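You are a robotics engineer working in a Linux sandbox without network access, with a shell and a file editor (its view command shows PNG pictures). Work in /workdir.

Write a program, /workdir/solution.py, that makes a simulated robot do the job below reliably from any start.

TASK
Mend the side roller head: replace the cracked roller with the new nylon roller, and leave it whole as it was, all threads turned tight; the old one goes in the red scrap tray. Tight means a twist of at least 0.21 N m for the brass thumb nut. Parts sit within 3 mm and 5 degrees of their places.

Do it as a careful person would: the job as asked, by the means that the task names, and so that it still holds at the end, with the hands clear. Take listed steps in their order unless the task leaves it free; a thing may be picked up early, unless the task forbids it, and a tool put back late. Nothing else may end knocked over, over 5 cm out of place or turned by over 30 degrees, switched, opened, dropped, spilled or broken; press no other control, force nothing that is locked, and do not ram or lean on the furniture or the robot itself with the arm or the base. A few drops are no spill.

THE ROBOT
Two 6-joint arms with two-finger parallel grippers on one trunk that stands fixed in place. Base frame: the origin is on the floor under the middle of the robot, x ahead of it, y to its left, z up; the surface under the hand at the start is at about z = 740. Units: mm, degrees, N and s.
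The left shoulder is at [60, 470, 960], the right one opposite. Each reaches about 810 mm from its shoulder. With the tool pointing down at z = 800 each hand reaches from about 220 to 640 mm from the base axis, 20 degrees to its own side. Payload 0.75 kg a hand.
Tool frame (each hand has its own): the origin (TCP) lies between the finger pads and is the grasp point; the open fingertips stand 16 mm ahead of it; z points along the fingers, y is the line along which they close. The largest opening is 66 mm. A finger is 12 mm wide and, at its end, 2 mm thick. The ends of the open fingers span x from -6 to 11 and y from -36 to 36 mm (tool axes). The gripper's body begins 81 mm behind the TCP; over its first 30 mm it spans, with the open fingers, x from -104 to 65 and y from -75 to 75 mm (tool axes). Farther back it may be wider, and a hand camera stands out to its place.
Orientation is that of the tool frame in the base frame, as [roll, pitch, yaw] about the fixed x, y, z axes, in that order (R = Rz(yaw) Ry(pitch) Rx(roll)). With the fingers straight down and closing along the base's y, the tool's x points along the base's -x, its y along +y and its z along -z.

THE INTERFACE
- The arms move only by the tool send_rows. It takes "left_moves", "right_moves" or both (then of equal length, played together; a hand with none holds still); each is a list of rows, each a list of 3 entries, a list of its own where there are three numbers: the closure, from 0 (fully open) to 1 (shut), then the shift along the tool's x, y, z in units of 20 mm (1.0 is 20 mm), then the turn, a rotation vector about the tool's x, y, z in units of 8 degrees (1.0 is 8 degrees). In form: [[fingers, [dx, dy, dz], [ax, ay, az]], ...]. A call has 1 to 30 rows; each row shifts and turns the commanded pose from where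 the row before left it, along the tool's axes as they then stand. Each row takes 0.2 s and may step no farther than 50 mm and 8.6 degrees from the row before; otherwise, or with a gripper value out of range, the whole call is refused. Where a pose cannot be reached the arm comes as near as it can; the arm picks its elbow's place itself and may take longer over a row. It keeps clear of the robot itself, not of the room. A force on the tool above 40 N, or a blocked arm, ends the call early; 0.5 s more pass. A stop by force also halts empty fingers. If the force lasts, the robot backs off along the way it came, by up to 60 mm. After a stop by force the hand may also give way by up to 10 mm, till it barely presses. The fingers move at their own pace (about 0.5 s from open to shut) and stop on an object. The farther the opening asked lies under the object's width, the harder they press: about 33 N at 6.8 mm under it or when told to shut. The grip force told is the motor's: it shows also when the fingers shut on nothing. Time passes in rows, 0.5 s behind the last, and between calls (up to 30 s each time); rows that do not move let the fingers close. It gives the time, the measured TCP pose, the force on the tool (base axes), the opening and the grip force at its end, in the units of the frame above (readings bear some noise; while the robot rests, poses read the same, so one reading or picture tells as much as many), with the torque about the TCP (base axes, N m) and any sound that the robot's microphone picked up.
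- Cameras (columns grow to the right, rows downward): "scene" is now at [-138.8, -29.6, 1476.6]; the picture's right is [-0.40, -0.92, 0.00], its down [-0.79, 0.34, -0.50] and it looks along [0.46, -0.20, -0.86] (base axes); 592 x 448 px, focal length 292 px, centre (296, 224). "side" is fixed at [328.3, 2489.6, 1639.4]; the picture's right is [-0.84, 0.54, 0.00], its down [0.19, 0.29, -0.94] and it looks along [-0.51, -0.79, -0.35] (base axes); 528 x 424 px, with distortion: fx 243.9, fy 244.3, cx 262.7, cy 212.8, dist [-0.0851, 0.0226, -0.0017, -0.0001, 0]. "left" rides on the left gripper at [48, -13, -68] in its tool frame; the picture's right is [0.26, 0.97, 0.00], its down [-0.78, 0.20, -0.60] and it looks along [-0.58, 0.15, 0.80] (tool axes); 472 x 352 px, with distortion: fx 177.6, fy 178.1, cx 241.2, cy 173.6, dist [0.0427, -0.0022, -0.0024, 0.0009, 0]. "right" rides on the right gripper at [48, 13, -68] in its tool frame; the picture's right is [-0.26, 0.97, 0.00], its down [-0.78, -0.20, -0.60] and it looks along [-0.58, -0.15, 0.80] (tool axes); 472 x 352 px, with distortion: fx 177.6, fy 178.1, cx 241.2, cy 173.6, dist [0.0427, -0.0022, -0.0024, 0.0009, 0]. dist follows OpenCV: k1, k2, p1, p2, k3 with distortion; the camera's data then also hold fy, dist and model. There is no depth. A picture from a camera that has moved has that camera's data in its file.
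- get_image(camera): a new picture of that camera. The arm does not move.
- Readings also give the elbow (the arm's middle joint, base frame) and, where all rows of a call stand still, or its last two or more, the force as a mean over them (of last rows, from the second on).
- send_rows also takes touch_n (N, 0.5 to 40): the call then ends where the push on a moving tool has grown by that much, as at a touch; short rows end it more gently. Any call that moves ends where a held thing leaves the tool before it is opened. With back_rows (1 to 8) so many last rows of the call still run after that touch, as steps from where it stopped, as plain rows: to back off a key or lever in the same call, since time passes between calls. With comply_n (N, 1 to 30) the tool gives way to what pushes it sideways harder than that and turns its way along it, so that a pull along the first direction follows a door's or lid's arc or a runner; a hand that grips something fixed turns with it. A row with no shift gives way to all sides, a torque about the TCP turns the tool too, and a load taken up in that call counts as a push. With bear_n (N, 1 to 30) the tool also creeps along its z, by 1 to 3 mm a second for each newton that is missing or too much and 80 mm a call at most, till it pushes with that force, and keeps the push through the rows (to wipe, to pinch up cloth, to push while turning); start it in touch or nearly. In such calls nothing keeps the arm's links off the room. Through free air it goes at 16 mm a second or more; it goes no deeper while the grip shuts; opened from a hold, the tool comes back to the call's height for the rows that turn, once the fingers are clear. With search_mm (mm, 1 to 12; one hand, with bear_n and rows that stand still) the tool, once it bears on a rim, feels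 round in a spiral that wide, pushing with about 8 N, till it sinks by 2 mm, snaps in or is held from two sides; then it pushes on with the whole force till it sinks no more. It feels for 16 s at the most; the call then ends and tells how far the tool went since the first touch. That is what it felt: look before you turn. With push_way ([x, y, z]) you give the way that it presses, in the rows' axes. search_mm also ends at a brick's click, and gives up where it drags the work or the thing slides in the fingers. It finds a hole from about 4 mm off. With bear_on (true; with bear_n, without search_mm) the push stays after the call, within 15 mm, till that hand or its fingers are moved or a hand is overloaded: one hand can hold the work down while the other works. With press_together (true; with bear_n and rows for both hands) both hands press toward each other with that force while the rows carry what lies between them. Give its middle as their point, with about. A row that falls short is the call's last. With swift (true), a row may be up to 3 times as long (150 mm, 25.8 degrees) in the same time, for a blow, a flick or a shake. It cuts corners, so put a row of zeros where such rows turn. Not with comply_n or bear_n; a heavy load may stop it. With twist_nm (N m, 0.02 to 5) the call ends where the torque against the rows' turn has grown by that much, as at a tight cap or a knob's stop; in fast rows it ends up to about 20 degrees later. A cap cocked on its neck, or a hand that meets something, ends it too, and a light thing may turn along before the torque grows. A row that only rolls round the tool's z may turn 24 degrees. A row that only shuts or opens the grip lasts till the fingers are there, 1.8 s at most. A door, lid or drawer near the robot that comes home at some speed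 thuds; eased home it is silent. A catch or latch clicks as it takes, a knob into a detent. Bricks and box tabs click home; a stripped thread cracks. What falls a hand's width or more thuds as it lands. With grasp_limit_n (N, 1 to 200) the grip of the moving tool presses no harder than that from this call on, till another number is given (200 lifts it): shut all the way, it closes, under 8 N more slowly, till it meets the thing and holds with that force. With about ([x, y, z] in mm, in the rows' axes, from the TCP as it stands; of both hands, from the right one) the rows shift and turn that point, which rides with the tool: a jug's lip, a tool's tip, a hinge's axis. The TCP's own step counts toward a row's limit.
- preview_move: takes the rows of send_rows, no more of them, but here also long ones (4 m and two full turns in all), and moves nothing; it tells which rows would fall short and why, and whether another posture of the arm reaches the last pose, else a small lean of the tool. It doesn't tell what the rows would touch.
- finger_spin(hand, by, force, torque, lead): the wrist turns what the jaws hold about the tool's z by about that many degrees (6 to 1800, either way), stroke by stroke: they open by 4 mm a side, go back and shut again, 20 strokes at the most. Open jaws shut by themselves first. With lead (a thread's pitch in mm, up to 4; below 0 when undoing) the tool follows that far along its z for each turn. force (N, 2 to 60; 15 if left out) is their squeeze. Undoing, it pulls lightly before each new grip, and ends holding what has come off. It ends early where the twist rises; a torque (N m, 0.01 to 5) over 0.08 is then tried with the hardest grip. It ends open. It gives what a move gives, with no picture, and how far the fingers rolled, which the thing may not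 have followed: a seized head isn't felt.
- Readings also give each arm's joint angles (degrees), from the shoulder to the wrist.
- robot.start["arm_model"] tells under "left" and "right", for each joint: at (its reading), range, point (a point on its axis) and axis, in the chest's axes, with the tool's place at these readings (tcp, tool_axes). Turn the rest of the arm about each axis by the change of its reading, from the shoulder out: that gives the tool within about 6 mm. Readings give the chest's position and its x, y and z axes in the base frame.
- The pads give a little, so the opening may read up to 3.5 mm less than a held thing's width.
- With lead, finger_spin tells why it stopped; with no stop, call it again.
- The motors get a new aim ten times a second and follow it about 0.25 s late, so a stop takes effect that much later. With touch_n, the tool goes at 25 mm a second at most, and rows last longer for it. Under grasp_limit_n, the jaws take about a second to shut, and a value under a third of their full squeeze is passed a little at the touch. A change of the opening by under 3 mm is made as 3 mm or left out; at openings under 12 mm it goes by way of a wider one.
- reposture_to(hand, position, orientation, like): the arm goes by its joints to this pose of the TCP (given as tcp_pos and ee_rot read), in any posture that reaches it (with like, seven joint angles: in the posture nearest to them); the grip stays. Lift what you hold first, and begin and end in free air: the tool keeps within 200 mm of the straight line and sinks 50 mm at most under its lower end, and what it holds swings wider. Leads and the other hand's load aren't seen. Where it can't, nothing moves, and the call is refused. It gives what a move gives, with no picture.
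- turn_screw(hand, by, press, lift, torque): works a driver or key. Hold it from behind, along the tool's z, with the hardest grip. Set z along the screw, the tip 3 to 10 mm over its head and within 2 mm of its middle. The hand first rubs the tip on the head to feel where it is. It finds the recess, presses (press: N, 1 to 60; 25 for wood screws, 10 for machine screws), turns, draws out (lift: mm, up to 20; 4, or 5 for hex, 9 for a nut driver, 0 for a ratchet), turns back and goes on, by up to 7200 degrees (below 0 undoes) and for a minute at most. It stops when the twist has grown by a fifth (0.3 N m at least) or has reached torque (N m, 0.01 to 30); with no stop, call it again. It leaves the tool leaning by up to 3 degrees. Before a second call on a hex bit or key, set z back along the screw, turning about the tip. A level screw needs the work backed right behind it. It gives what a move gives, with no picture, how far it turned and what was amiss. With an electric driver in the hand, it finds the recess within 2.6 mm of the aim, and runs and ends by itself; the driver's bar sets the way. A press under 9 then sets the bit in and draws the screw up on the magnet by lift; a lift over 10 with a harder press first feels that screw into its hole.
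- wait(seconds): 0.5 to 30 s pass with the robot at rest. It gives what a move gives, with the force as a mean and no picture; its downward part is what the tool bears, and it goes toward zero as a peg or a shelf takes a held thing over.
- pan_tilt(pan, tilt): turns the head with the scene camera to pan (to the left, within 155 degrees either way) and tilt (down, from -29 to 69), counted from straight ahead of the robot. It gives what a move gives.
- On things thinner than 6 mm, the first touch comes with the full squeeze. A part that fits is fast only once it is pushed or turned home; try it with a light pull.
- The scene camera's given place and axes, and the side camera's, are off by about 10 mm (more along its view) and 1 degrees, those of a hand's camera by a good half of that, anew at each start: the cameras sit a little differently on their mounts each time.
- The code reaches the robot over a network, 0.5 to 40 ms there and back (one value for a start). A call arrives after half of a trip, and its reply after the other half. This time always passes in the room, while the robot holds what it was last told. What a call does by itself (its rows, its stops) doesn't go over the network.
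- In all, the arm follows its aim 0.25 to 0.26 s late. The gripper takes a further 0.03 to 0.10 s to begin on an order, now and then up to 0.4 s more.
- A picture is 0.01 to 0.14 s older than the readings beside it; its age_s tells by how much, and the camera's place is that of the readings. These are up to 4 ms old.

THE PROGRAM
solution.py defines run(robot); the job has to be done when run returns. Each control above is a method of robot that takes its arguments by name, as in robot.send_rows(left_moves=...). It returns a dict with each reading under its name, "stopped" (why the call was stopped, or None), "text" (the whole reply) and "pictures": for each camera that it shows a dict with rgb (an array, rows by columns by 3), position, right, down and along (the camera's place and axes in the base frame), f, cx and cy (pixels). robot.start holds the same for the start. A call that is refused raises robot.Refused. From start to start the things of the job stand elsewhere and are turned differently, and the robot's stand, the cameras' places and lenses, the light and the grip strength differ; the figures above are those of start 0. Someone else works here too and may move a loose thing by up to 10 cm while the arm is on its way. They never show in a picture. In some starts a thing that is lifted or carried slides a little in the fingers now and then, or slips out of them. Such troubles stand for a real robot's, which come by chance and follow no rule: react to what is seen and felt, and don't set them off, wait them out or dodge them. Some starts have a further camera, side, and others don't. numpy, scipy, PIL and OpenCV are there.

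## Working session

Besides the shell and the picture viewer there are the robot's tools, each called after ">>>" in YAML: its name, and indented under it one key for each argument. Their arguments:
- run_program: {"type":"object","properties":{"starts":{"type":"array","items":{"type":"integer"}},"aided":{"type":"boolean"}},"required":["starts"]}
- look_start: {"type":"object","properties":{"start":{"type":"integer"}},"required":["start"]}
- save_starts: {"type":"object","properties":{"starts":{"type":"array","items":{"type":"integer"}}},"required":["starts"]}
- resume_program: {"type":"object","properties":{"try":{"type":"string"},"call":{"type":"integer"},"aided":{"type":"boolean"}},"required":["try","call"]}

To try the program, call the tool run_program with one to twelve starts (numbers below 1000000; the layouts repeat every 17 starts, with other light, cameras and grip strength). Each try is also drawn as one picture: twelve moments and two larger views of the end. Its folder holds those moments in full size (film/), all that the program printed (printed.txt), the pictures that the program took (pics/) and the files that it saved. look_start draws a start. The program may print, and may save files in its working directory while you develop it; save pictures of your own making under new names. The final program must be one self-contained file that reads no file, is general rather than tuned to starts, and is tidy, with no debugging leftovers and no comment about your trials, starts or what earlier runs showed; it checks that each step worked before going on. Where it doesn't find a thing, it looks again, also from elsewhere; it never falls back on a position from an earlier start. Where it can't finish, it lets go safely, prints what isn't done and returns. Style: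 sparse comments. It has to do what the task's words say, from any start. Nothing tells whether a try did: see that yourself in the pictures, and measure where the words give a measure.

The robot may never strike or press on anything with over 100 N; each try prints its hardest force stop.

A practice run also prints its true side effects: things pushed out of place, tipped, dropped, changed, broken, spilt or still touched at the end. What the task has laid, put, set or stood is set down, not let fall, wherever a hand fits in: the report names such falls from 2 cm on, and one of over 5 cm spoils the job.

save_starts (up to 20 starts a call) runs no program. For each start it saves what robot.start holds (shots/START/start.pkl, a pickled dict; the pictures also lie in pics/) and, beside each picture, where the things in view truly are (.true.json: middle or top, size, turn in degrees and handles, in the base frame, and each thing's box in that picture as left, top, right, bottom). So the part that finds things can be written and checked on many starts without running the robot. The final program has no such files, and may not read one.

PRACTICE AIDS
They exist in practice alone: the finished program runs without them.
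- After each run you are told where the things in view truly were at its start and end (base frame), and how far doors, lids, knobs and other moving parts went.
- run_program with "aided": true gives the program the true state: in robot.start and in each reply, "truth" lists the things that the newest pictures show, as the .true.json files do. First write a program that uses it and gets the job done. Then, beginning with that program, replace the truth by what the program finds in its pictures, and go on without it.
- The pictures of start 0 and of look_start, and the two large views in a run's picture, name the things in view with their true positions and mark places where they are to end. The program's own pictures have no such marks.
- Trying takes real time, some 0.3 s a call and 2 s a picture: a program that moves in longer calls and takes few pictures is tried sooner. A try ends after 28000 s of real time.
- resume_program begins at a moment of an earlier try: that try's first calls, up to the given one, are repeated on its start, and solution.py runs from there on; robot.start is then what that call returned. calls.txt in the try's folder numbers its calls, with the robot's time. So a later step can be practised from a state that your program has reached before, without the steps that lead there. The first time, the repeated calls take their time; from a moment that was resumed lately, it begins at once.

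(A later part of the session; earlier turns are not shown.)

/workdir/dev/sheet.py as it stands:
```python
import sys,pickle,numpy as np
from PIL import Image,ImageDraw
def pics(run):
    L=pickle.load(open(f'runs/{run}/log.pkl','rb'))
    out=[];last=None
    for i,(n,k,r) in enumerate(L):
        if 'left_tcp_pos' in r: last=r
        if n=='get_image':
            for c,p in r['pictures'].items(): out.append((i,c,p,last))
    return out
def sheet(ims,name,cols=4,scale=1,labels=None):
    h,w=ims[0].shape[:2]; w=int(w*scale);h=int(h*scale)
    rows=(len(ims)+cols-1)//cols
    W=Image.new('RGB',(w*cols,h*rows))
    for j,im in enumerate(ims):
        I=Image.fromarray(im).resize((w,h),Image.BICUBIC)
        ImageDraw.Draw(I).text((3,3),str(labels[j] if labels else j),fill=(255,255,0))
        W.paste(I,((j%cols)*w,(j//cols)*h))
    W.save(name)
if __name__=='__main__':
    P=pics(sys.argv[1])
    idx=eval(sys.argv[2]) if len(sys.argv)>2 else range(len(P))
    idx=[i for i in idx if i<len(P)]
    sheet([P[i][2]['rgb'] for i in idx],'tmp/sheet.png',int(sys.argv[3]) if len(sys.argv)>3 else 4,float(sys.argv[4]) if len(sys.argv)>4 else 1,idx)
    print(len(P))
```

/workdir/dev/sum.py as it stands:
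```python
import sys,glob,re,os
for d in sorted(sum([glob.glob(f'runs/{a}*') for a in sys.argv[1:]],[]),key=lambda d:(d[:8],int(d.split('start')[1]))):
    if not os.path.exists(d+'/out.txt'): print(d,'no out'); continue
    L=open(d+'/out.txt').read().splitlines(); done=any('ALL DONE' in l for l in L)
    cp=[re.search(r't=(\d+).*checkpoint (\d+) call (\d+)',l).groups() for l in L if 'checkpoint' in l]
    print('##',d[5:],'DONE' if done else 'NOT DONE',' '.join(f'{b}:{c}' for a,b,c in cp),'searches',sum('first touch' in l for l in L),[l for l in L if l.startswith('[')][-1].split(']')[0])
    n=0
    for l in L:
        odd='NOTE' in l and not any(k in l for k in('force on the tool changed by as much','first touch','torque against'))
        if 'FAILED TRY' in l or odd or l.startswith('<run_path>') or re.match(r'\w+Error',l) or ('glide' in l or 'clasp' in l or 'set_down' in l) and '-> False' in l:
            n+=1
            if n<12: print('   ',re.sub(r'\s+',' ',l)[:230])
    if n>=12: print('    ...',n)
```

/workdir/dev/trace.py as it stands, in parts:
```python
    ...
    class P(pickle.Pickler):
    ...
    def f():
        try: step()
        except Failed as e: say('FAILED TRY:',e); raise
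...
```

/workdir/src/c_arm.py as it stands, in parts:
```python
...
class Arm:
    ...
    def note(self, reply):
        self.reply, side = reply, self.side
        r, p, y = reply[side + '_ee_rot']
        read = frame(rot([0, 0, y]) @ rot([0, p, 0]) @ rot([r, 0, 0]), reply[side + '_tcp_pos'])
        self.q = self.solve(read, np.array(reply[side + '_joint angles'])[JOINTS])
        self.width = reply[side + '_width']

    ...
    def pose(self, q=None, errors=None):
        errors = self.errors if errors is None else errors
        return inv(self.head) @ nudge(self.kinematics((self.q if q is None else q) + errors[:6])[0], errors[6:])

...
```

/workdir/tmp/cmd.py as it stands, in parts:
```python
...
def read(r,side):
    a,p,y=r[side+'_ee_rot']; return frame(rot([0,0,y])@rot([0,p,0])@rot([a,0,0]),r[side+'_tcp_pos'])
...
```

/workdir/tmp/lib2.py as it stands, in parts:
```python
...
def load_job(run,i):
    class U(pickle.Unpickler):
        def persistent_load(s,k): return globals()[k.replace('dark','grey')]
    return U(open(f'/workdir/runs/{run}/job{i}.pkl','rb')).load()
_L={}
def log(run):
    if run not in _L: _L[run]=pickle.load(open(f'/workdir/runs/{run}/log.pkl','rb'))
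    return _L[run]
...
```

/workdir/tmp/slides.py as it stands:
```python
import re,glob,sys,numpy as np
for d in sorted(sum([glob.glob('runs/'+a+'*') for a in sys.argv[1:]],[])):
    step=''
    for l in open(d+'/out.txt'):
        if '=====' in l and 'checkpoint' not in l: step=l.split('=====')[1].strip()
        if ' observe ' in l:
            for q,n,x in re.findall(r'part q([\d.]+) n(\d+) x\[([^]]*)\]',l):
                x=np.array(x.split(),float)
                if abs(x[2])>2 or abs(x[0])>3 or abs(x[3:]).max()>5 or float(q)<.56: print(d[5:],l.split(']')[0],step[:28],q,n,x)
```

>>> run_program:
  starts: [3,7,10,16,12,13,14,15,1,5,18,20]
  aided: true

```text
start 3: the program ran to its end; ended at 581 s after 217 calls; force stops 0; side effects: none; picture: runs/026_start3/film.png
truly, at the start (base frame, mm): nylon roller middle [450.0, 15.0, 784.0], turned -90.0 degrees; steel roller middle [450.0, 15.0, 818.0], turned -90.0 degrees; nylon roller middle [286.0, 33.0, 760.0], turned 145.0 degrees; steel roller middle [450.0, -70.0, 818.0], turned -90.0 degrees; nylon roller middle [450.0, -155.0, 784.0], turned -90.0 degrees; steel roller middle [450.0, -155.0, 818.0], turned -90.0 degrees; tie bar middle [450.0, -70.0, 839.0], turned -90.0 degrees; brass thumb nut middle [450.0, 15.0, 853.0], turned -90.0 degrees; brass thumb nut middle [450.0, -155.0, 853.0], turned -90.0 degrees; cracked roller middle [450.0, -70.0, 784.0], turned -90.0 degrees; former scrap top [465.0, -345.0, 744.0], turned -90.0 degrees; red scrap tray middle [465.0, -345.0, 755.0], turned -90.0 degrees; hose spigot middle [433.0, 336.0, 765.0], turned -90.0 degrees; black thumb nut middle [510.0, 336.0, 756.0], turned 90.0 degrees; drain plug middle [443.0, 408.0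, 765.0], turned -90.0 degrees
truly, at the end (base frame, mm): nylon roller middle [450.0, 15.0, 784.0], turned -90.0 degrees; steel roller middle [450.0, 15.0, 818.0], turned -90.0 degrees; nylon roller middle [286.0, 33.0, 760.0], turned 145.0 degrees; steel roller middle [450.0, -70.0, 818.0], turned -90.0 degrees; nylon roller middle [450.0, -155.0, 784.0], turned -90.0 degrees; steel roller middle [450.0, -155.0, 818.0], turned -90.0 degrees; tie bar middle [447.0, -69.0, 853.0], turned -92.0 degrees; brass thumb nut middle [343.0, 128.0, 748.0], turned 56.0 degrees; brass thumb nut middle [325.0, -191.0, 748.0], turned -161.0 degrees; cracked roller middle [450.0, -70.0, 784.0], turned -90.0 degrees; former scrap top [465.0, -345.0, 744.0], turned -90.0 degrees; hose spigot middle [433.0, 336.0, 765.0], turned -90.0 degrees; drain plug middle [443.0, 408.0, 765.0], turned -90.0 degrees; black thumb nut middle [510.0, 336.0, 756.0], turned 90.0 degrees; black thumb nut middle [510.0, 408.0, 756.0], turned 90.0 degrees; red scrap tray middle [465.0, -345.0, 755.0], turned -90.0 degrees
up(arm, part, least)
    ~~~~~~~~~~~~^^^^^^^^^^^^^^^^^^
  File "solution.py", line 1061, in pick_up
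    self.locate(arm, part)
    ~~~~~~~~~~~^^^^^^^^^^^
  File "solution.py", line 901, in locate
    raise Failed(f'the {part.name} is not to be seen')
<run_path>.Failed: the tie bar is not to be seen

start 7: the program ran to its end; ended at 826 s after 487 calls; force stops 0; side effects: none; picture: runs/026_start7/film.png
truly, at the start (base frame, mm): nylon roller middle [500.0, 15.0, 784.0], turned -90.0 degrees; steel roller middle [500.0, 15.0, 818.0], turned -90.0 degrees; nylon roller middle [378.0, 53.0, 760.0], turned 25.0 degrees; steel roller middle [500.0, -70.0, 818.0], turned -90.0 degrees; nylon roller middle [500.0, -155.0, 784.0], turned -90.0 degrees; steel roller middle [500.0, -155.0, 818.0], turned -90.0 degrees; tie bar middle [500.0, -70.0, 839.0], turned -90.0 degrees; brass thumb nut middle [500.0, 15.0, 853.0], turned -90.0 degrees; brass thumb nut middle [500.0, -155.0, 853.0], turned -90.0 degrees; cracked roller middle [500.0, -70.0, 784.0], turned -90.0 degrees; former scrap top [515.0, -345.0, 744.0], turned -90.0 degrees
truly, at the end (base frame, mm): nylon roller middle [500.0, 15.0, 784.0], turned -90.0 degrees; steel roller middle [500.0, 15.0, 818.0], turned -90.0 degrees; nylon roller middle [500.0, -69.0, 784.0], turned 9.0 degrees; steel roller middle [500.0, -70.0, 818.0], turned -93.0 degrees; nylon roller middle [500.0, -155.0, 784.0], turned -90.0 degrees; steel roller middle [500.0, -155.0, 818.0], turned -90.0 degrees; tie bar middle [501.0, -69.0, 839.0], turned -90.0 degrees; brass thumb nut middle [734.0, 114.0, 754.0], turned 55.0 degrees; brass thumb nut middle [500.0, -155.0, 853.0], turned 136.0 degrees; cracked roller middle [515.0, -344.0, 764.0], turned -118.0 degrees; former scrap top [515.0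, -345.0, 744.0], turned -90.0 degrees; black thumb nut middle [560.0, 336.0, 756.0], turned 90.0 degrees; roller leaflet middle [847.0, 19.0, 873.0], turned -88.0 degrees; red scrap tray middle [515.0, -345.0, 755.0], turned -90.0 degrees; float ball middle [623.0, 408.0, 769.0], turned 90.0 degrees
^^^^^^^^^^^^^^^^^^^^^^^^^^^^^^^^^^^^
  File "solution.py", line 1450, in g
    try: r=f(self,*a,**k)
           ~^^^^^^^^^^^^^
  File "solution.py", line 1206, in stroke
    raise Failed(f'the fingers find no hold on the {nut.name}')
<run_path>.Failed: the fingers find no hold on the left thumb nut

start 10: the program ran to its end; ended at 157 s after 99 calls; force stops 0; side effects: none; picture: runs/026_start10/film.png
truly, at the start (base frame, mm): nylon roller middle [450.0, 15.0, 784.0], turned -90.0 degrees; steel roller middle [450.0, 15.0, 818.0], turned -90.0 degrees; nylon roller middle [303.0, 232.0, 760.0], turned 49.0 degrees; steel roller middle [450.0, -70.0, 818.0], turned -90.0 degrees; nylon roller middle [450.0, -155.0, 784.0], turned -90.0 degrees; steel roller middle [450.0, -155.0, 818.0], turned -90.0 degrees; tie bar middle [450.0, -70.0, 839.0], turned -90.0 degrees; brass thumb nut middle [450.0, 15.0, 853.0], turned -90.0 degrees; brass thumb nut middle [450.0, -155.0, 853.0], turned -90.0 degrees; cracked roller middle [450.0, -70.0, 784.0], turned -90.0 degrees; former scrap top [465.0, -345.0, 744.0], turned -90.0 degrees; hose spigot middle [433.0, 336.0, 765.0], turned -90.0 degrees; black thumb nut middle [510.0, 336.0, 756.0], turned 90.0 degrees; red scrap tray middle [465.0, -345.0, 755.0], turned -90.0 degrees; drain plug middle [443.0, 408.0, 765.0], turned -90.0 degrees; vent cap middle [573.0, 336.0, 757.0], turned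 90.0 degrees
truly, at the end (base frame, mm): nylon roller middle [450.0, 15.0, 784.0], turned -90.0 degrees; steel roller middle [450.0, 15.0, 818.0], turned -90.0 degrees; nylon roller middle [311.0, 70.0, 760.0], turned 14.0 degrees; steel roller middle [450.0, -70.0, 818.0], turned -90.0 degrees; nylon roller middle [450.0, -155.0, 784.0], turned -90.0 degrees; steel roller middle [450.0, -155.0, 818.0], turned -90.0 degrees; tie bar middle [450.0, -70.0, 839.0], turned -90.0 degrees; brass thumb nut middle [450.0, 15.0, 860.0], turned 60.0 degrees; brass thumb nut middle [450.0, -155.0, 853.0], turned -90.0 degrees; cracked roller middle [450.0, -70.0, 784.0], turned -90.0 degrees; former scrap top [465.0, -345.0, 744.0], turned -90.0 degrees; roller leaflet middle [706.0, -87.0, 873.0], turned -71.0 degrees; hose spigot middle [433.0, 336.0, 765.0], turned -90.0 degrees; red scrap tray middle [465.0, -345.0, 755.0], turned -90.0 degrees; black thumb nut middle [510.0, 336.0, 756.0], turned 90.0 degrees; vent cap middle [573.0, 336.0, 757.0], turned 90.0 degrees
 "solution.py", line 605, in follow
    before, q = q, self.joints(pose, q)
                   ~~~~~~~~~~~^^^^^^^^^
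  File "solution.py", line 513, in joints
    raise Failed(f'the {self.side} arm does not reach {pose[:3, 3].round()}')
<run_path>.Failed: the left arm does not reach [ 11. 112. 177.]

start 16: the program ran to its end; ended at 561 s after 297 calls; force stops 0; side effects: none; picture: runs/026_start16/film.png
truly, at the start (base frame, mm): nylon roller middle [500.0, 15.0, 784.0], turned -90.0 degrees; steel roller middle [500.0, 15.0, 818.0], turned -90.0 degrees; nylon roller middle [541.0, 160.0, 760.0], turned 70.0 degrees; nylon roller middle [500.0, -155.0, 784.0], turned -90.0 degrees; steel roller middle [500.0, -155.0, 818.0], turned -90.0 degrees; tie bar middle [500.0, -70.0, 839.0], turned -90.0 degrees; brass thumb nut middle [500.0, 15.0, 853.0], turned -90.0 degrees; brass thumb nut middle [500.0, -155.0, 853.0], turned -90.0 degrees; cracked roller middle [500.0, -70.0, 784.0], turned -90.0 degrees; former scrap top [515.0, -345.0, 744.0], turned -90.0 degrees; hose spigot middle [483.0, 336.0, 765.0], turned -90.0 degrees; red scrap tray middle [515.0, -345.0, 755.0], turned -90.0 degrees; roller leaflet middle [719.0, 5.0, 873.0], turned -92.0 degrees; drain plug middle [492.0, 408.0, 765.0], turned -90.0 degrees
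truly, at the end (base frame, mm): nylon roller middle [500.0, 15.0, 784.0], turned -90.0 degrees; steel roller middle [500.0, 15.0, 818.0], turned -90.0 degrees; nylon roller middle [500.0, -70.0, 784.0], turned -67.0 degrees; steel roller middle [316.0, -132.0, 754.0], turned -80.0 degrees; nylon roller middle [500.0, -155.0, 784.0], turned -90.0 degrees; steel roller middle [500.0, -155.0, 818.0], turned -90.0 degrees; tie bar middle [391.0, -368.0, 746.0], turned -90.0 degrees; brass thumb nut middle [406.0, 128.0, 748.0], turned 64.0 degrees; cracked roller middle [515.0, -345.0, 764.0], turned -118.0 degrees; former scrap top [515.0, -345.0, 744.0], turned -90.0 degrees; roller leaflet middle [719.0, 5.0, 873.0], turned -92.0 degrees; red scrap tray middle [515.0, -345.0, 755.0], turned -90.0 degrees; hose spigot middle [483.0, 336.0, 765.0], turned -90.0 degrees; drain plug middle [492.0, 408.0, 765.0], turned -90.0 degrees; black thumb nut middle [560.0, 336.0, 756.0], turned 90.0 degrees; black thumb nut middle [560.0, 408.0, 756.0], turned 90.0 degrees
  File "solution.py", line 1479, in rows_
    try: return _rows(self,rows,**k)
                ~~~~~^^^^^^^^^^^^^^^
  File "solution.py", line 584, in rows
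    raise Failed(f'the {self.load.name} has slipped out of the fingers')
<run_path>.Failed: the new nylon roller has slipped out of the fingers

start 12: the program ran to its end; ended at 684 s after 415 calls; force stops 0; side effects: none; picture: runs/026_start12/film.png
truly, at the start (base frame, mm): nylon roller middle [450.0, 15.0, 784.0], turned -90.0 degrees; steel roller middle [450.0, 15.0, 818.0], turned -90.0 degrees; nylon roller middle [338.0, 94.0, 760.0], turned -35.0 degrees; steel roller middle [450.0, -70.0, 818.0], turned -90.0 degrees; nylon roller middle [450.0, -155.0, 784.0], turned -90.0 degrees; steel roller middle [450.0, -155.0, 818.0], turned -90.0 degrees; tie bar middle [450.0, -70.0, 839.0], turned -90.0 degrees; brass thumb nut middle [450.0, 15.0, 853.0], turned -90.0 degrees; brass thumb nut middle [450.0, -155.0, 853.0], turned -90.0 degrees; cracked roller middle [450.0, -70.0, 784.0], turned -90.0 degrees; former scrap top [465.0, -345.0, 744.0], turned -90.0 degrees; red scrap tray middle [465.0, -345.0, 755.0], turned -90.0 degrees; hose spigot middle [433.0, 336.0, 765.0], turned -90.0 degrees; black thumb nut middle [510.0, 336.0, 756.0], turned 90.0 degrees; roller leaflet middle [710.0, -37.0, 873.0], turned -71.0 degrees; vent cap middle [573.0, 336.0, 757.0], turned 90.0 degrees
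truly, at the end (base frame, mm): nylon roller middle [450.0, 15.0, 784.0], turned -90.0 degrees; steel roller middle [450.0, 15.0, 818.0], turned -90.0 degrees; nylon roller middle [450.0, -70.0, 784.0], turned -57.0 degrees; steel roller middle [450.0, -70.0, 818.0], turned -89.0 degrees; nylon roller middle [450.0, -155.0, 784.0], turned -90.0 degrees; steel roller middle [450.0, -155.0, 818.0], turned -90.0 degrees; tie bar middle [451.0, -69.0, 839.0], turned -90.0 degrees; brass thumb nut middle [450.0, 15.0, 853.0], turned 79.0 degrees; brass thumb nut middle [450.0, -155.0, 853.0], turned -9.0 degrees; cracked roller middle [464.0, -344.0, 764.0], turned -119.0 degrees; former scrap top [465.0, -345.0, 744.0], turned -90.0 degrees; hose spigot middle [433.0, 336.0, 765.0], turned -90.0 degrees; drain plug middle [443.0, 408.0, 765.0], turned -90.0 degrees; red scrap tray middle [465.0, -345.0, 755.0], turned -90.0 degrees; black thumb nut middle [510.0, 336.0, 756.0], turned 90.0 degrees; black thumb nut middle [510.0, 408.0, 756.0], turned 90.0 degrees

start 13: the program ran to its end; ended at 678 s after 415 calls; force stops 0; side effects: none; picture: runs/026_start13/film.png
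truly, at the start (base frame, mm): nylon roller middle [450.0, 15.0, 784.0], turned -90.0 degrees; steel roller middle [450.0, 15.0, 818.0], turned -90.0 degrees; nylon roller middle [400.0, 114.0, 760.0], turned 136.0 degrees; steel roller middle [450.0, -70.0, 818.0], turned -90.0 degrees; nylon roller middle [450.0, -155.0, 784.0], turned -90.0 degrees; steel roller middle [450.0, -155.0, 818.0], turned -90.0 degrees; tie bar middle [450.0, -70.0, 839.0], turned -90.0 degrees; brass thumb nut middle [450.0, 15.0, 853.0], turned -90.0 degrees; brass thumb nut middle [450.0, -155.0, 853.0], turned -90.0 degrees; cracked roller middle [450.0, -70.0, 784.0], turned -90.0 degrees; former scrap top [465.0, -345.0, 744.0], turned -90.0 degrees; red scrap tray middle [465.0, -345.0, 755.0], turned -90.0 degrees
truly, at the end (base frame, mm): nylon roller middle [450.0, 15.0, 784.0], turned -90.0 degrees; steel roller middle [450.0, 15.0, 818.0], turned -90.0 degrees; nylon roller middle [450.0, -70.0, 784.0], turned 129.0 degrees; steel roller middle [450.0, -70.0, 818.0], turned -89.0 degrees; nylon roller middle [450.0, -155.0, 784.0], turned -90.0 degrees; steel roller middle [450.0, -155.0, 818.0], turned -90.0 degrees; tie bar middle [451.0, -69.0, 839.0], turned -90.0 degrees; brass thumb nut middle [450.0, 15.0, 853.0], turned 134.0 degrees; brass thumb nut middle [450.0, -155.0, 853.0], turned 137.0 degrees; cracked roller middle [462.0, -346.0, 764.0], turned -119.0 degrees; former scrap top [465.0, -345.0, 744.0], turned -90.0 degrees; hose spigot middle [433.0, 336.0, 765.0], turned -90.0 degrees; drain plug middle [443.0, 408.0, 765.0], turned -90.0 degrees; red scrap tray middle [465.0, -345.0, 755.0], turned -90.0 degrees; black thumb nut middle [510.0,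 336.0, 756.0], turned 90.0 degrees; black thumb nut middle [510.0, 408.0, 756.0], turned 90.0 degrees

start 14: the program ran to its end; ended at 986 s after 511 calls; force stops 0; side effects: none; picture: runs/026_start14/film.png
truly, at the start (base frame, mm): nylon roller middle [450.0, 15.0, 784.0], turned -90.0 degrees; steel roller middle [450.0, 15.0, 818.0], turned -90.0 degrees; nylon roller middle [333.0, 153.0, 760.0], turned -20.0 degrees; steel roller middle [450.0, -70.0, 818.0], turned -90.0 degrees; nylon roller middle [450.0, -155.0, 784.0], turned -90.0 degrees; steel roller middle [450.0, -155.0, 818.0], turned -90.0 degrees; tie bar middle [450.0, -70.0, 839.0], turned -90.0 degrees; brass thumb nut middle [450.0, 15.0, 853.0], turned -90.0 degrees; brass thumb nut middle [450.0, -155.0, 853.0], turned -90.0 degrees; cracked roller middle [450.0, -70.0, 784.0], turned -90.0 degrees; former scrap top [465.0, -345.0, 744.0], turned -90.0 degrees; red scrap tray middle [465.0, -345.0, 755.0], turned -90.0 degrees; roller leaflet middle [724.0, -206.0, 873.0], turned -105.0 degrees; hose spigot middle [433.0, 336.0, 765.0], turned -90.0 degrees; black thumb nut middle [510.0, 336.0, 756.0], turned 90.0 degrees
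truly, at the end (base frame, mm): nylon roller middle [450.0, 15.0, 784.0], turned -90.0 degrees; steel roller middle [450.0, 15.0, 818.0], turned -90.0 degrees; nylon roller middle [450.0, -70.0, 784.0], turned -58.0 degrees; steel roller middle [450.0, -70.0, 818.0], turned -90.0 degrees; nylon roller middle [450.0, -155.0, 784.0], turned -90.0 degrees; steel roller middle [450.0, -155.0, 818.0], turned -90.0 degrees; tie bar middle [451.0, -69.0, 839.0], turned -90.0 degrees; brass thumb nut middle [450.0, 15.0, 853.0], turned 46.0 degrees; brass thumb nut middle [450.0, -155.0, 853.0], turned -165.0 degrees; cracked roller middle [460.0, -353.0, 764.0], turned -119.0 degrees; former scrap top [465.0, -345.0, 744.0], turned -90.0 degrees; hose spigot middle [433.0, 336.0, 765.0], turned -90.0 degrees; red scrap tray middle [465.0, -345.0, 755.0], turned -90.0 degrees

start 15: the program ran to its end; ended at 701 s after 425 calls; force stops 0; side effects: none; picture: runs/026_start15/film.png
truly, at the start (base frame, mm): nylon roller middle [450.0, 15.0, 784.0], turned -90.0 degrees; steel roller middle [450.0, 15.0, 818.0], turned -90.0 degrees; nylon roller middle [466.0, 149.0, 760.0], turned 89.0 degrees; steel roller middle [450.0, -70.0, 818.0], turned -90.0 degrees; nylon roller middle [450.0, -155.0, 784.0], turned -90.0 degrees; steel roller middle [450.0, -155.0, 818.0], turned -90.0 degrees; tie bar middle [450.0, -70.0, 839.0], turned -90.0 degrees; brass thumb nut middle [450.0, 15.0, 853.0], turned -90.0 degrees; brass thumb nut middle [450.0, -155.0, 853.0], turned -90.0 degrees; cracked roller middle [450.0, -70.0, 784.0], turned -90.0 degrees; former scrap top [465.0, -345.0, 744.0], turned -90.0 degrees; red scrap tray middle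 [465.0, -345.0, 755.0], turned -90.0 degrees; hose spigot middle [433.0, 336.0, 765.0], turned -90.0 degrees
truly, at the end (base frame, mm): nylon roller middle [450.0, 15.0, 784.0], turned -90.0 degrees; steel roller middle [450.0, 15.0, 818.0], turned -90.0 degrees; nylon roller middle [450.0, -70.0, 784.0], turned 1.0 degrees; steel roller middle [450.0, -70.0, 818.0], turned -89.0 degrees; nylon roller middle [450.0, -155.0, 784.0], turned -90.0 degrees; steel roller middle [450.0, -155.0, 818.0], turned -90.0 degrees; tie bar middle [451.0, -69.0, 839.0], turned -90.0 degrees; brass thumb nut middle [450.0, 15.0, 853.0], turned 161.0 degrees; brass thumb nut middle [450.0, -155.0, 853.0], turned 136.0 degrees; cracked roller middle [467.0, -346.0, 764.0], turned -118.0 degrees; former scrap top [465.0, -345.0, 744.0], turned -90.0 degrees; hose spigot middle [433.0, 336.0, 765.0], turned -90.0 degrees; red scrap tray middle [465.0, -345.0, 755.0], turned -90.0 degrees; vent cap middle [573.0, 336.0, 757.0], turned 90.0 degrees

start 1: the program ran to its end; ended at 723 s after 417 calls; force stops 0; side effects: none; picture: runs/026_start1/film.png
truly, at the start (base frame, mm): nylon roller middle [450.0, 15.0, 784.0], turned -90.0 degrees; steel roller middle [450.0, 15.0, 818.0], turned -90.0 degrees; nylon roller middle [576.0, 161.0, 760.0], turned 5.0 degrees; nylon roller middle [450.0, -155.0, 784.0], turned -90.0 degrees; steel roller middle [450.0, -155.0, 818.0], turned -90.0 degrees; tie bar middle [450.0, -70.0, 839.0], turned -90.0 degrees; brass thumb nut middle [450.0, 15.0, 853.0], turned -90.0 degrees; brass thumb nut middle [450.0, -155.0, 853.0], turned -90.0 degrees; cracked roller middle [450.0, -70.0, 784.0], turned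 -90.0 degrees; former scrap top [465.0, -345.0, 744.0], turned -90.0 degrees; hose spigot middle [433.0, 336.0, 765.0], turned -90.0 degrees; red scrap tray middle [465.0, -345.0, 755.0], turned -90.0 degrees
truly, at the end (base frame, mm): nylon roller middle [450.0, 15.0, 784.0], turned -90.0 degrees; steel roller middle [450.0, 15.0, 818.0], turned -90.0 degrees; nylon roller middle [450.0, -70.0, 784.0], turned -44.0 degrees; steel roller middle [450.0, -70.0, 818.0], turned -89.0 degrees; nylon roller middle [450.0, -155.0, 784.0], turned -90.0 degrees; steel roller middle [450.0, -155.0, 818.0], turned -90.0 degrees; tie bar middle [451.0, -69.0, 839.0], turned -90.0 degrees; brass thumb nut middle [450.0, 15.0, 853.0], turned 157.0 degrees; brass thumb nut middle [450.0, -155.0, 853.0], turned -104.0 degrees; cracked roller middle [461.0, -352.0, 764.0], turned -120.0 degrees; former scrap top [465.0, -345.0, 744.0], turned -90.0 degrees; hose spigot middle [433.0, 336.0, 765.0], turned -90.0 degrees; red scrap tray middle [465.0, -345.0, 755.0], turned -90.0 degrees

start 5: the program ran to its end; ended at 444 s after 289 calls; force stops 0; side effects: none; picture: runs/026_start5/film.png
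truly, at the start (base frame, mm): nylon roller middle [450.0, -85.0, 784.0], turned -90.0 degrees; steel roller middle [450.0, -85.0, 818.0], turned -90.0 degrees; nylon roller middle [338.0, 68.0, 760.0], turned -166.0 degrees; steel roller middle [450.0, -170.0, 818.0], turned -90.0 degrees; nylon roller middle [450.0, -255.0, 784.0], turned -90.0 degrees; steel roller middle [450.0, -255.0, 818.0], turned -90.0 degrees; tie bar middle [450.0, -170.0, 839.0], turned -90.0 degrees; brass thumb nut middle [450.0, -85.0, 853.0], turned -90.0 degrees; brass thumb nut middle [450.0, -255.0, 853.0], turned -90.0 degrees; cracked roller middle [450.0, -170.0, 784.0], turned -90.0 degrees; former scrap top [465.0, -445.0, 744.0], turned -90.0 degrees; red scrap tray middle [465.0, -445.0, 755.0], turned -90.0 degrees; hose spigot middle [433.0, 236.0, 765.0], turned -90.0 degrees; drain plug middle [443.0, 308.0, 765.0], turned -90.0 degrees
truly, at the end (base frame, mm): 
m, part, least)
    ~~~~~~~~~~~~^^^^^^^^^^^^^^^^^^
  File "solution.py", line 1061, in pick_up
    self.locate(arm, part)
    ~~~~~~~~~~~^^^^^^^^^^^
  File "solution.py", line 901, in locate
    raise Failed(f'the {part.name} is not to be seen')
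<run_path>.Failed: the steel roller is not to be seen

start 18: the program ran to its end; ended at 658 s after 397 calls; force stops 0; side effects: none; picture: runs/026_start18/film.png
truly, at the start (base frame, mm): nylon roller middle [450.0, 15.0, 784.0], turned -90.0 degrees; steel roller middle [450.0, 15.0, 818.0], turned -90.0 degrees; nylon roller middle [576.0, 161.0, 760.0], turned 5.0 degrees; nylon roller middle [450.0, -155.0, 784.0], turned -90.0 degrees; steel roller middle [450.0, -155.0, 818.0], turned -90.0 degrees; tie bar middle [450.0, -70.0, 839.0], turned -90.0 degrees; brass thumb nut middle [450.0, 15.0, 853.0], turned -90.0 degrees; brass thumb nut middle [450.0, -155.0, 853.0], turned -90.0 degrees; cracked roller middle [450.0, -70.0, 784.0], turned -90.0 degrees; former scrap top [465.0, -345.0, 744.0], turned -90.0 degrees; red scrap tray middle [465.0, -345.0, 755.0], turned -90.0 degrees; hose spigot middle [433.0, 336.0, 765.0], turned -90.0 degrees
truly, at the end (base frame, mm): nylon roller middle [450.0, 15.0, 784.0], turned -90.0 degrees; steel roller middle [450.0, 15.0, 818.0], turned -90.0 degrees; nylon roller middle [450.0, -70.0, 784.0], turned -66.0 degrees; steel roller middle [450.0, -70.0, 818.0], turned -89.0 degrees; nylon roller middle [450.0, -155.0, 784.0], turned -90.0 degrees; steel roller middle [450.0, -155.0, 818.0], turned -90.0 degrees; tie bar middle [450.0, -70.0, 839.0], turned -90.0 degrees; brass thumb nut middle [450.0, 15.0, 853.0], turned 153.0 degrees; brass thumb nut middle [450.0, -155.0, 853.0], turned 136.0 degrees; cracked roller middle [463.0, -346.0, 764.0], turned -119.0 degrees; former scrap top [465.0, -345.0, 744.0], turned -90.0 degrees; red scrap tray middle [465.0, -345.0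, 755.0], turned -90.0 degrees

start 20: the program ran to its end; ended at 745 s after 404 calls; force stops 0; side effects: none; picture: runs/026_start20/film.png
truly, at the start (base frame, mm): nylon roller middle [450.0, 15.0, 784.0], turned -90.0 degrees; steel roller middle [450.0, 15.0, 818.0], turned -90.0 degrees; nylon roller middle [286.0, 33.0, 760.0], turned 145.0 degrees; steel roller middle [450.0, -70.0, 818.0], turned -90.0 degrees; nylon roller middle [450.0, -155.0, 784.0], turned -90.0 degrees; steel roller middle [450.0, -155.0, 818.0], turned -90.0 degrees; tie bar middle [450.0, -70.0, 839.0], turned -90.0 degrees; brass thumb nut middle [450.0, 15.0, 853.0], turned -90.0 degrees; brass thumb nut middle [450.0, -155.0, 853.0], turned -90.0 degrees; cracked roller middle [450.0, -70.0, 784.0], turned -90.0 degrees; former scrap top [465.0, -345.0, 744.0], turned -90.0 degrees; hose spigot middle [433.0, 336.0, 765.0], turned -90.0 degrees; red scrap tray middle [465.0, -345.0, 755.0], turned -90.0 degrees; black thumb nut middle [510.0, 336.0, 756.0], turned 90.0 degrees
truly, at the end (base frame, mm): nylon roller middle [450.0, 15.0, 784.0], turned -90.0 degrees; steel roller middle [450.0, 15.0, 818.0], turned -90.0 degrees; nylon roller middle [450.0, -70.0, 784.0], turned 124.0 degrees; steel roller middle [450.0, -70.0, 818.0], turned -90.0 degrees; nylon roller middle [450.0, -155.0, 784.0], turned -90.0 degrees; steel roller middle [450.0, -155.0, 818.0], turned -90.0 degrees; tie bar middle [449.0, -71.0, 839.0], turned -90.0 degrees; brass thumb nut middle [450.0, 15.0, 853.0], turned 44.0 degrees; brass thumb nut middle [450.0, -155.0, 853.0], turned 117.0 degrees; cracked roller middle [463.0, -346.0, 764.0], turned -118.0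 degrees; former scrap top [465.0, -345.0, 744.0], turned -90.0 degrees; hose spigot middle [433.0, 336.0, 765.0], turned -90.0 degrees; drain plug middle [442.0, 408.0, 765.0], turned -90.0 degrees; red scrap tray middle [465.0, -345.0, 755.0], turned -90.0 degrees; float ball middle [573.0, 408.0, 769.0], turned 90.0 degrees
```

```bash
cd /workdir; sed -i "s/re.sub(r'\\\\s+',' ',l)\[:230\]/re.sub(r'; the commanded.*|r=\\\\d+','',re.sub(r'\\\\s+',' ',l))[:150]/; s/n<12/n<9/; s/n>=12/n>=9/" dev/sum.py; python dev/sum.py 026; python tmp/slides.py 026 | awk '{$4="";print}' | cut -c1-120
```

```text
## 026_start1 DONE 0:0 1:24 2:40 3:78 4:121 5:141 6:160 7:182 8:212 9:263 10:286 11:348 12:416 searches 3 [417 t=724 r=580
## 026_start3 NOT DONE 0:0 1:24 2:24 3:100 4:137 searches 0 [217 t=581 r=606
    [150 t=247 ] NOTE {'stopped in row 3 (right hand)': 'the held thing left the tool
    [150 t=247 ] FAILED TRY: the tie bar has slipped out of the fingers
    [169 t=319 ] FAILED TRY: the tie bar is not to be seen
    [184 t=400 ] FAILED TRY: the tie bar is not to be seen
    [199 t=481 ] FAILED TRY: the tie bar is not to be seen
    [214 t=563 ] FAILED TRY: the tie bar is not to be seen
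    <run_path>.Failed: the tie bar is not to be seen
## 026_start5 NOT DONE 0:0 1:24 2:24 3:65 4:101 5:122 6:158 7:180 8:208 searches 0 [289 t=444 r=363
    [139 t=242 ] NOTE {'stopped in row 4 (right hand)': 'the held thing left the tool
    [139 t=242 ] FAILED TRY: the steel roller has slipped out of the fingers
    [219 t=344 ] NOTE {'stopped in row 5 (right hand)': 'the held thing left the tool
    [219 t=344 ] FAILED TRY: the steel roller has slipped out of the fingers
    [234 t=363 ] FAILED TRY: the steel roller is not to be seen
    [249 t=384 ] FAILED TRY: the steel roller is not to be seen
    [271 t=420 ] FAILED TRY: the steel roller is not to be seen
    [286 t=440 ] FAILED TRY: the steel roller is not to be seen
    ... 9
## 026_start7 NOT DONE 0:0 1:24 2:24 3:119 4:161 5:180 6:200 7:222 8:251 9:276 10:301 11:367 searches 1 [487 t=826 r=614
    [96 t=244 ] NOTE {'heard': 'thud', 'stopped in row 6 (left hand)': 'the held thing left the tool
    [96 t=244 ] FAILED TRY: the left thumb nut has slipped out of the fingers
    [404 t=719 ] FAILED TRY: the fingers find no hold on the left thumb nut
    [429 t=758 ] FAILED TRY: the fingers find no hold on the left thumb nut
    [445 t=776 ] NOTE {'stopped in row 4 (left hand)': 'the held thing left the tool
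    [446 t=777 ] NOTE {'heard': 'thud'} 
    [451 t=782 ] FAILED TRY: the fingers find no hold on the left thumb nut
    [467 t=801 ] FAILED TRY: the fingers find no hold on the left thumb nut
    ... 10
## 026_start10 NOT DONE 0:0 1:30 2:46 searches 0 [99 t=157 r=120
    [79 t=136 ] NOTE {'stopped in row 9 (left hand)': 'the held thing left the tool
    [84 t=142 ] FAILED TRY: the fingers have caught on something beside the left thumb nut
    [87 t=146 ] FAILED TRY: the left arm does not reach [ 10. 111. 169.]
    [90 t=149 ] FAILED TRY: the left arm does not reach [ 11. 112. 169.]
    [93 t=151 ] FAILED TRY: the left arm does not reach [ 11. 112. 174.]
    [96 t=154 ] FAILED TRY: the left arm does not reach [ 11. 112. 177.]
    <run_path>.Failed: the left arm does not reach [ 11. 112. 177.]
## 026_start12 DONE 0:0 1:24 2:24 3:67 4:114 5:170 6:190 7:212 8:239 9:263 10:285 11:347 12:414 searches 0 [415 t=684 r=520
    [99 t=194 ] NOTE {'stopped in row 7 (right hand)': 'the held thing left the tool
    [129 t=231 ] NOTE {'stopped in row 6 (right hand)': 'the held thing left the tool
    [129 t=231 ] FAILED TRY: the tie bar has slipped out of the fingers
## 026_start13 DONE 0:0 1:24 2:40 3:82 4:120 5:140 6:160 7:187 8:216 9:243 10:267 11:329 12:414 searches 3 [415 t=678 r=522
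## 026_start14 DONE 0:0 1:26 2:42 3:116 4:183 5:203 6:223 7:244 8:293 9:320 10:343 11:405 12:510 searches 4 [511 t=986 r=754
    [148 t=333 ] NOTE {'heard': 'thud', 'stopped in row 11 (right hand)': 'the held thing left the tool
    [148 t=333 ] FAILED TRY: the right thumb nut has slipped out of the fingers
    [164 t=356 ] NOTE {'stopped in row 23 (right hand)': 'the held thing left the tool
    [164 t=356 ] FAILED TRY: the right thumb nut has slipped out of the fingers
## 026_start15 DONE 0:0 1:24 2:40 3:78 4:117 5:137 6:158 7:181 8:229 9:256 10:282 11:346 12:424 searches 3 [425 t=701 r=546
## 026_start16 NOT DONE 0:0 1:24 2:40 3:117 4:155 5:175 6:194 7:216 searches 4 [297 t=561 r=466
    [269 t=525 ] FAILED TRY: the new nylon roller does not go onto its post
    [295 t=557 ] FAILED TRY: the right arm does not reach [ -2. -2. 152.]
    [297 t=561 ] NOTE {'stopped in row 9 (right hand)': 'the held thing left the tool
    <run_path>.Failed: the right arm does not reach [ -2. -2. 152.]
    <run_path>.Failed: the new nylon roller has slipped out of the fingers
## 026_start18 DONE 0:0 1:24 2:48 3:90 4:128 5:149 6:169 7:191 8:215 9:240 10:265 11:327 12:396 searches 1 [397 t=658 r=499
## 026_start20 DONE 0:0 1:24 2:24 3:97 4:134 5:154 6:173 7:195 8:226 9:252 10:276 11:337 12:403 searches 1 [404 t=745 r=565
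026_start10 [42 t=53  bring the new roller near 0.91 119 [ 0.2 -0.1 -3.3 -0.1 0. -0. ]
026_start12 [128 t=228  take off the tie bar 0.52 143 [-2.1 0. -2.1 -0. 0.7 -1. ]
026_start12 [128 t=228  take off the tie bar 0.44 182 [-0.4 -0.7 0.6 -0.2 -0.3 0.5]
026_start12 [224 t=372  fit the new roller 0.90 118 [-2. -0.2 -2.9 -0.3 2.6 0. ]
026_start13 [134 t=230  take off the tie bar 0.93 138 [ 0.1 -0.5 -0.3 0.1 -5.3 -0.9]
026_start13 [134 t=230  take off the tie bar 0.50 137 [-0.3 -0.8 0.3 -0. -1.4 0.5]
026_start14 [163 t=351  take off the right thumb nut 0.33 67 [-0.6 0.8 0.9 -0.7 0.3 -0. ]
026_start14 [163 t=351  take off the right thumb nut 0.33 64 [ 1. 1.2 3.2 -1.2 -3.1 -0. ]
026_start14 [197 t=396  take off the tie bar 0.47 180 [ 0.4 -0.8 0.6 -0.4 -1.1 0.5]
026_start14 [197 t=396  take off the tie bar 0.45 142 [-0.4 -0.1 -0.8 0.1 -0.6 -0.9]
026_start14 [256 t=476  fit the new roller 1.00 117 [-0.3 -0.4 -2.3 -1. 0.3 0. ]
026_start15 [36 t=43  bring the new roller near 0.91 123 [-0.6 -0.2 -3.6 -0.2 1.3 -0. ]
026_start15 [133 t=232  take off the tie bar 0.96 142 [ 0.4 -0.2 -2.3 -0.5 -0.7 0.1]
026_start15 [209 t=333  fit the new roller 0.97 121 [ 0.2 -0. -6.7 0.2 -0.1 -0. ]
026_start15 [209 t=333  fit the new roller 0.38 117 [ 1. -0.2 -1.3 0.4 1.9 -0. ]
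026_start15 [241 t=390  refit the steel roller 0.70 115 [ 1.5 -0.1 -3. -0.1 -4.3 -0. ]
026_start16 [208 t=420  put the cracked roller in th 0.91 113 [-1.6 0.2 0.7 0.8 5.2 0. ]
026_start16 [243 t=490  fit the new roller 0.92 114 [-2.5 0.1 -2.2 0.4 2.9 -0. ]
026_start5 [116 t=211  take off the tie bar 0.51 145 [-0.1 -0.1 0. -0.5 -0.4 0.4]
026_start5 [116 t=211  take off the tie bar 0.50 145 [ 0.1 -0.2 0.2 -0.4 -0.5 0.4]
026_start5 [118 t=216  take off the tie bar 0.95 146 [ 0.5 0.3 -3.5 0.4 -5.7 -0.8]
026_start5 [118 t=216  take off the tie bar 0.48 144 [ 0.9 -0.5 -1. -0.3 -1.1 0.6]
026_start5 [136 t=237  take off the steel roller 0.89 109 [-3.7 -0.2 0.4 1. 3.6 -0. ]
026_start5 [172 t=283  put the cracked roller in th 0.89 114 [-6. 0.3 -1.6 0.8 8. 0. ]
026_start5 [172 t=283  put the cracked roller in th 0.44 117 [-0.6 -0.2 0.6 0.5 2.7 0. ]
```

```bash
cd /workdir && cat > dev/slips.py <<'E'
exec(open('/workdir/tmp/lib2.py').read())
import re
np.set_printoptions(precision=0)
for d in sorted(sum([glob.glob('/workdir/runs/'+a+'*') for a in sys.argv[1:]],[])):
    run=d.split('/')[-1]; out=open(d+'/out.txt').read().splitlines()
    ev=[(int(re.match(r'\[(\d+)',l)[1]),i) for i,l in enumerate(out) if 'left the tool' in l]
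    if not ev: continue
    L=log(run); j=load_job(run,max(int(f.split('job')[-1][:-4]) for f in glob.glob(d+'/job*.pkl')))
    for n,i in ev:
        side=next(k for k in L[n][1] if k.endswith('_moves'))[:-6]; arm=getattr(j,side); arm.note(L[n][2]); P=arm.pose()
        step=[l for l in out[:i] if '=====' in l][-1].split('=====')[1].strip()
        key='brass' if 'nut' in step else 'bar' if 'bar' in step else 'steel' if 'steel' in step else 'crack' if 'crack' in step else 'nylon'
        k=n
        while not(L[k][0]=='send_rows' and side+'_moves' in L[k][1] and L[k][1][side+'_moves'][0][0]<.7): k-=1
        seen=[]
        for name,a,r in L[n:n+40]:
            for t in (r.get('truth') or []) if name=='get_image' else []:
                if key in t['name']:
                    c=np.array(t['centre'])-arm.head[:3,3]; e=(tuple((c/8).round()),round(t['tilt']/10))
                    if e not in [s[0] for s in seen] and not(abs(c[0])<4 and abs(abs(c[1])-85)<4 and t['tilt']<3 and c[2]<116 and key!='bar'): seen.append((e,f"{c} tilt{t['tilt']:.0f}"))
        print(run,n,step[:26],'tcp',P[:3,3],f"dt{L[n][2]['time_s']-L[k+1][2]['time_s']:.1f}",'->',*[s[1] for s in seen[:2]])
    _L.clear()
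E
python dev/slips.py 021 023 025 026
```

```text
021_start5 116 take off the right thumb n tcp [  0. -85. 159.] dt2.4 -> [-161. -111.    7.] tilt0 [-17. -77. 119.] tilt0
023_start1 25 refit the tie bar tcp [-126. -381.   50.] dt1.2 -> [-127. -379.    4.] tilt0 [-128. -379.   32.] tilt0
025_start10 89 take off the left thumb nu tcp [-95. 218.  75.] dt5.4 -> [-98. 216.  11.] tilt0 [-100.  217.   36.] tilt0
025_start10 140 take off the right thumb n tcp [-46. -98. 162.] dt4.5 -> [-98. 219.   8.] tilt0 [  70. -539. -662.] tilt180
025_start3 55 take off the left thumb nu tcp [ -3.  87. 159.] dt2.8 -> [-11. -85. 115.] tilt0 [-27. 191.  32.] tilt179
025_start7 322 refit and tighten the righ tcp [-113. -116.  164.] dt3.6 -> [-116.  219.    8.] tilt0 [-135. -124.    8.] tilt0
025_start7 494 refit and tighten the left tcp [ -2.  89. 119.] dt-1.1 -> [  0.  91. 115.] tilt0 [  0. -79. 115.] tilt0
026_start10 79 take off the left thumb nu tcp [-19.  67. 142.] dt0.0 ->
026_start12 99 take off the right thumb n tcp [-19. -70. 131.] dt0.0 -> [-109.  264.   10.] tilt0 [  1. -80. 147.] tilt6
026_start12 129 take off the tie bar tcp [ -39. -112.  160.] dt5.6 -> [-60. -73.   8.] tilt180 [-120.  -78.   32.] tilt179
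026_start14 148 take off the right thumb n tcp [-124. -117.  136.] dt5.6 -> [-95. 223.   5.] tilt0 [-185. -156.    5.] tilt180
026_start14 164 take off the right thumb n tcp [-121. -116.   66.] dt6.5 -> [-95. 223.   5.] tilt0 [-135.  -73.    5.] tilt0
026_start16 297 fit the new roller tcp [-18. -16. 151.] dt119.3 ->
026_start3 150 take off the tie bar tcp [ -1.  -1. 154.] dt3.1 -> [ -7.   0. 115.] tilt8
026_start5 139 take off the steel roller tcp [-154.   20.   45.] dt8.7 -> [-17.  93.  76.] tilt0 [-160.   29.   12.] tilt0
026_start5 219 refit the steel roller tcp [-176.   17.  144.] dt2.7 ->
026_start7 96 take off the left thumb nu tcp [-72. 172. 160.] dt4.8 -> [-101.  313.   10.] tilt180 [  1. -79. 115.] tilt0
026_start7 445 refit and tighten the left tcp [  4.  90. 129.] dt0.0 -> [235. 190.  16.] tilt90 [  1. -79. 115.] tilt0
```

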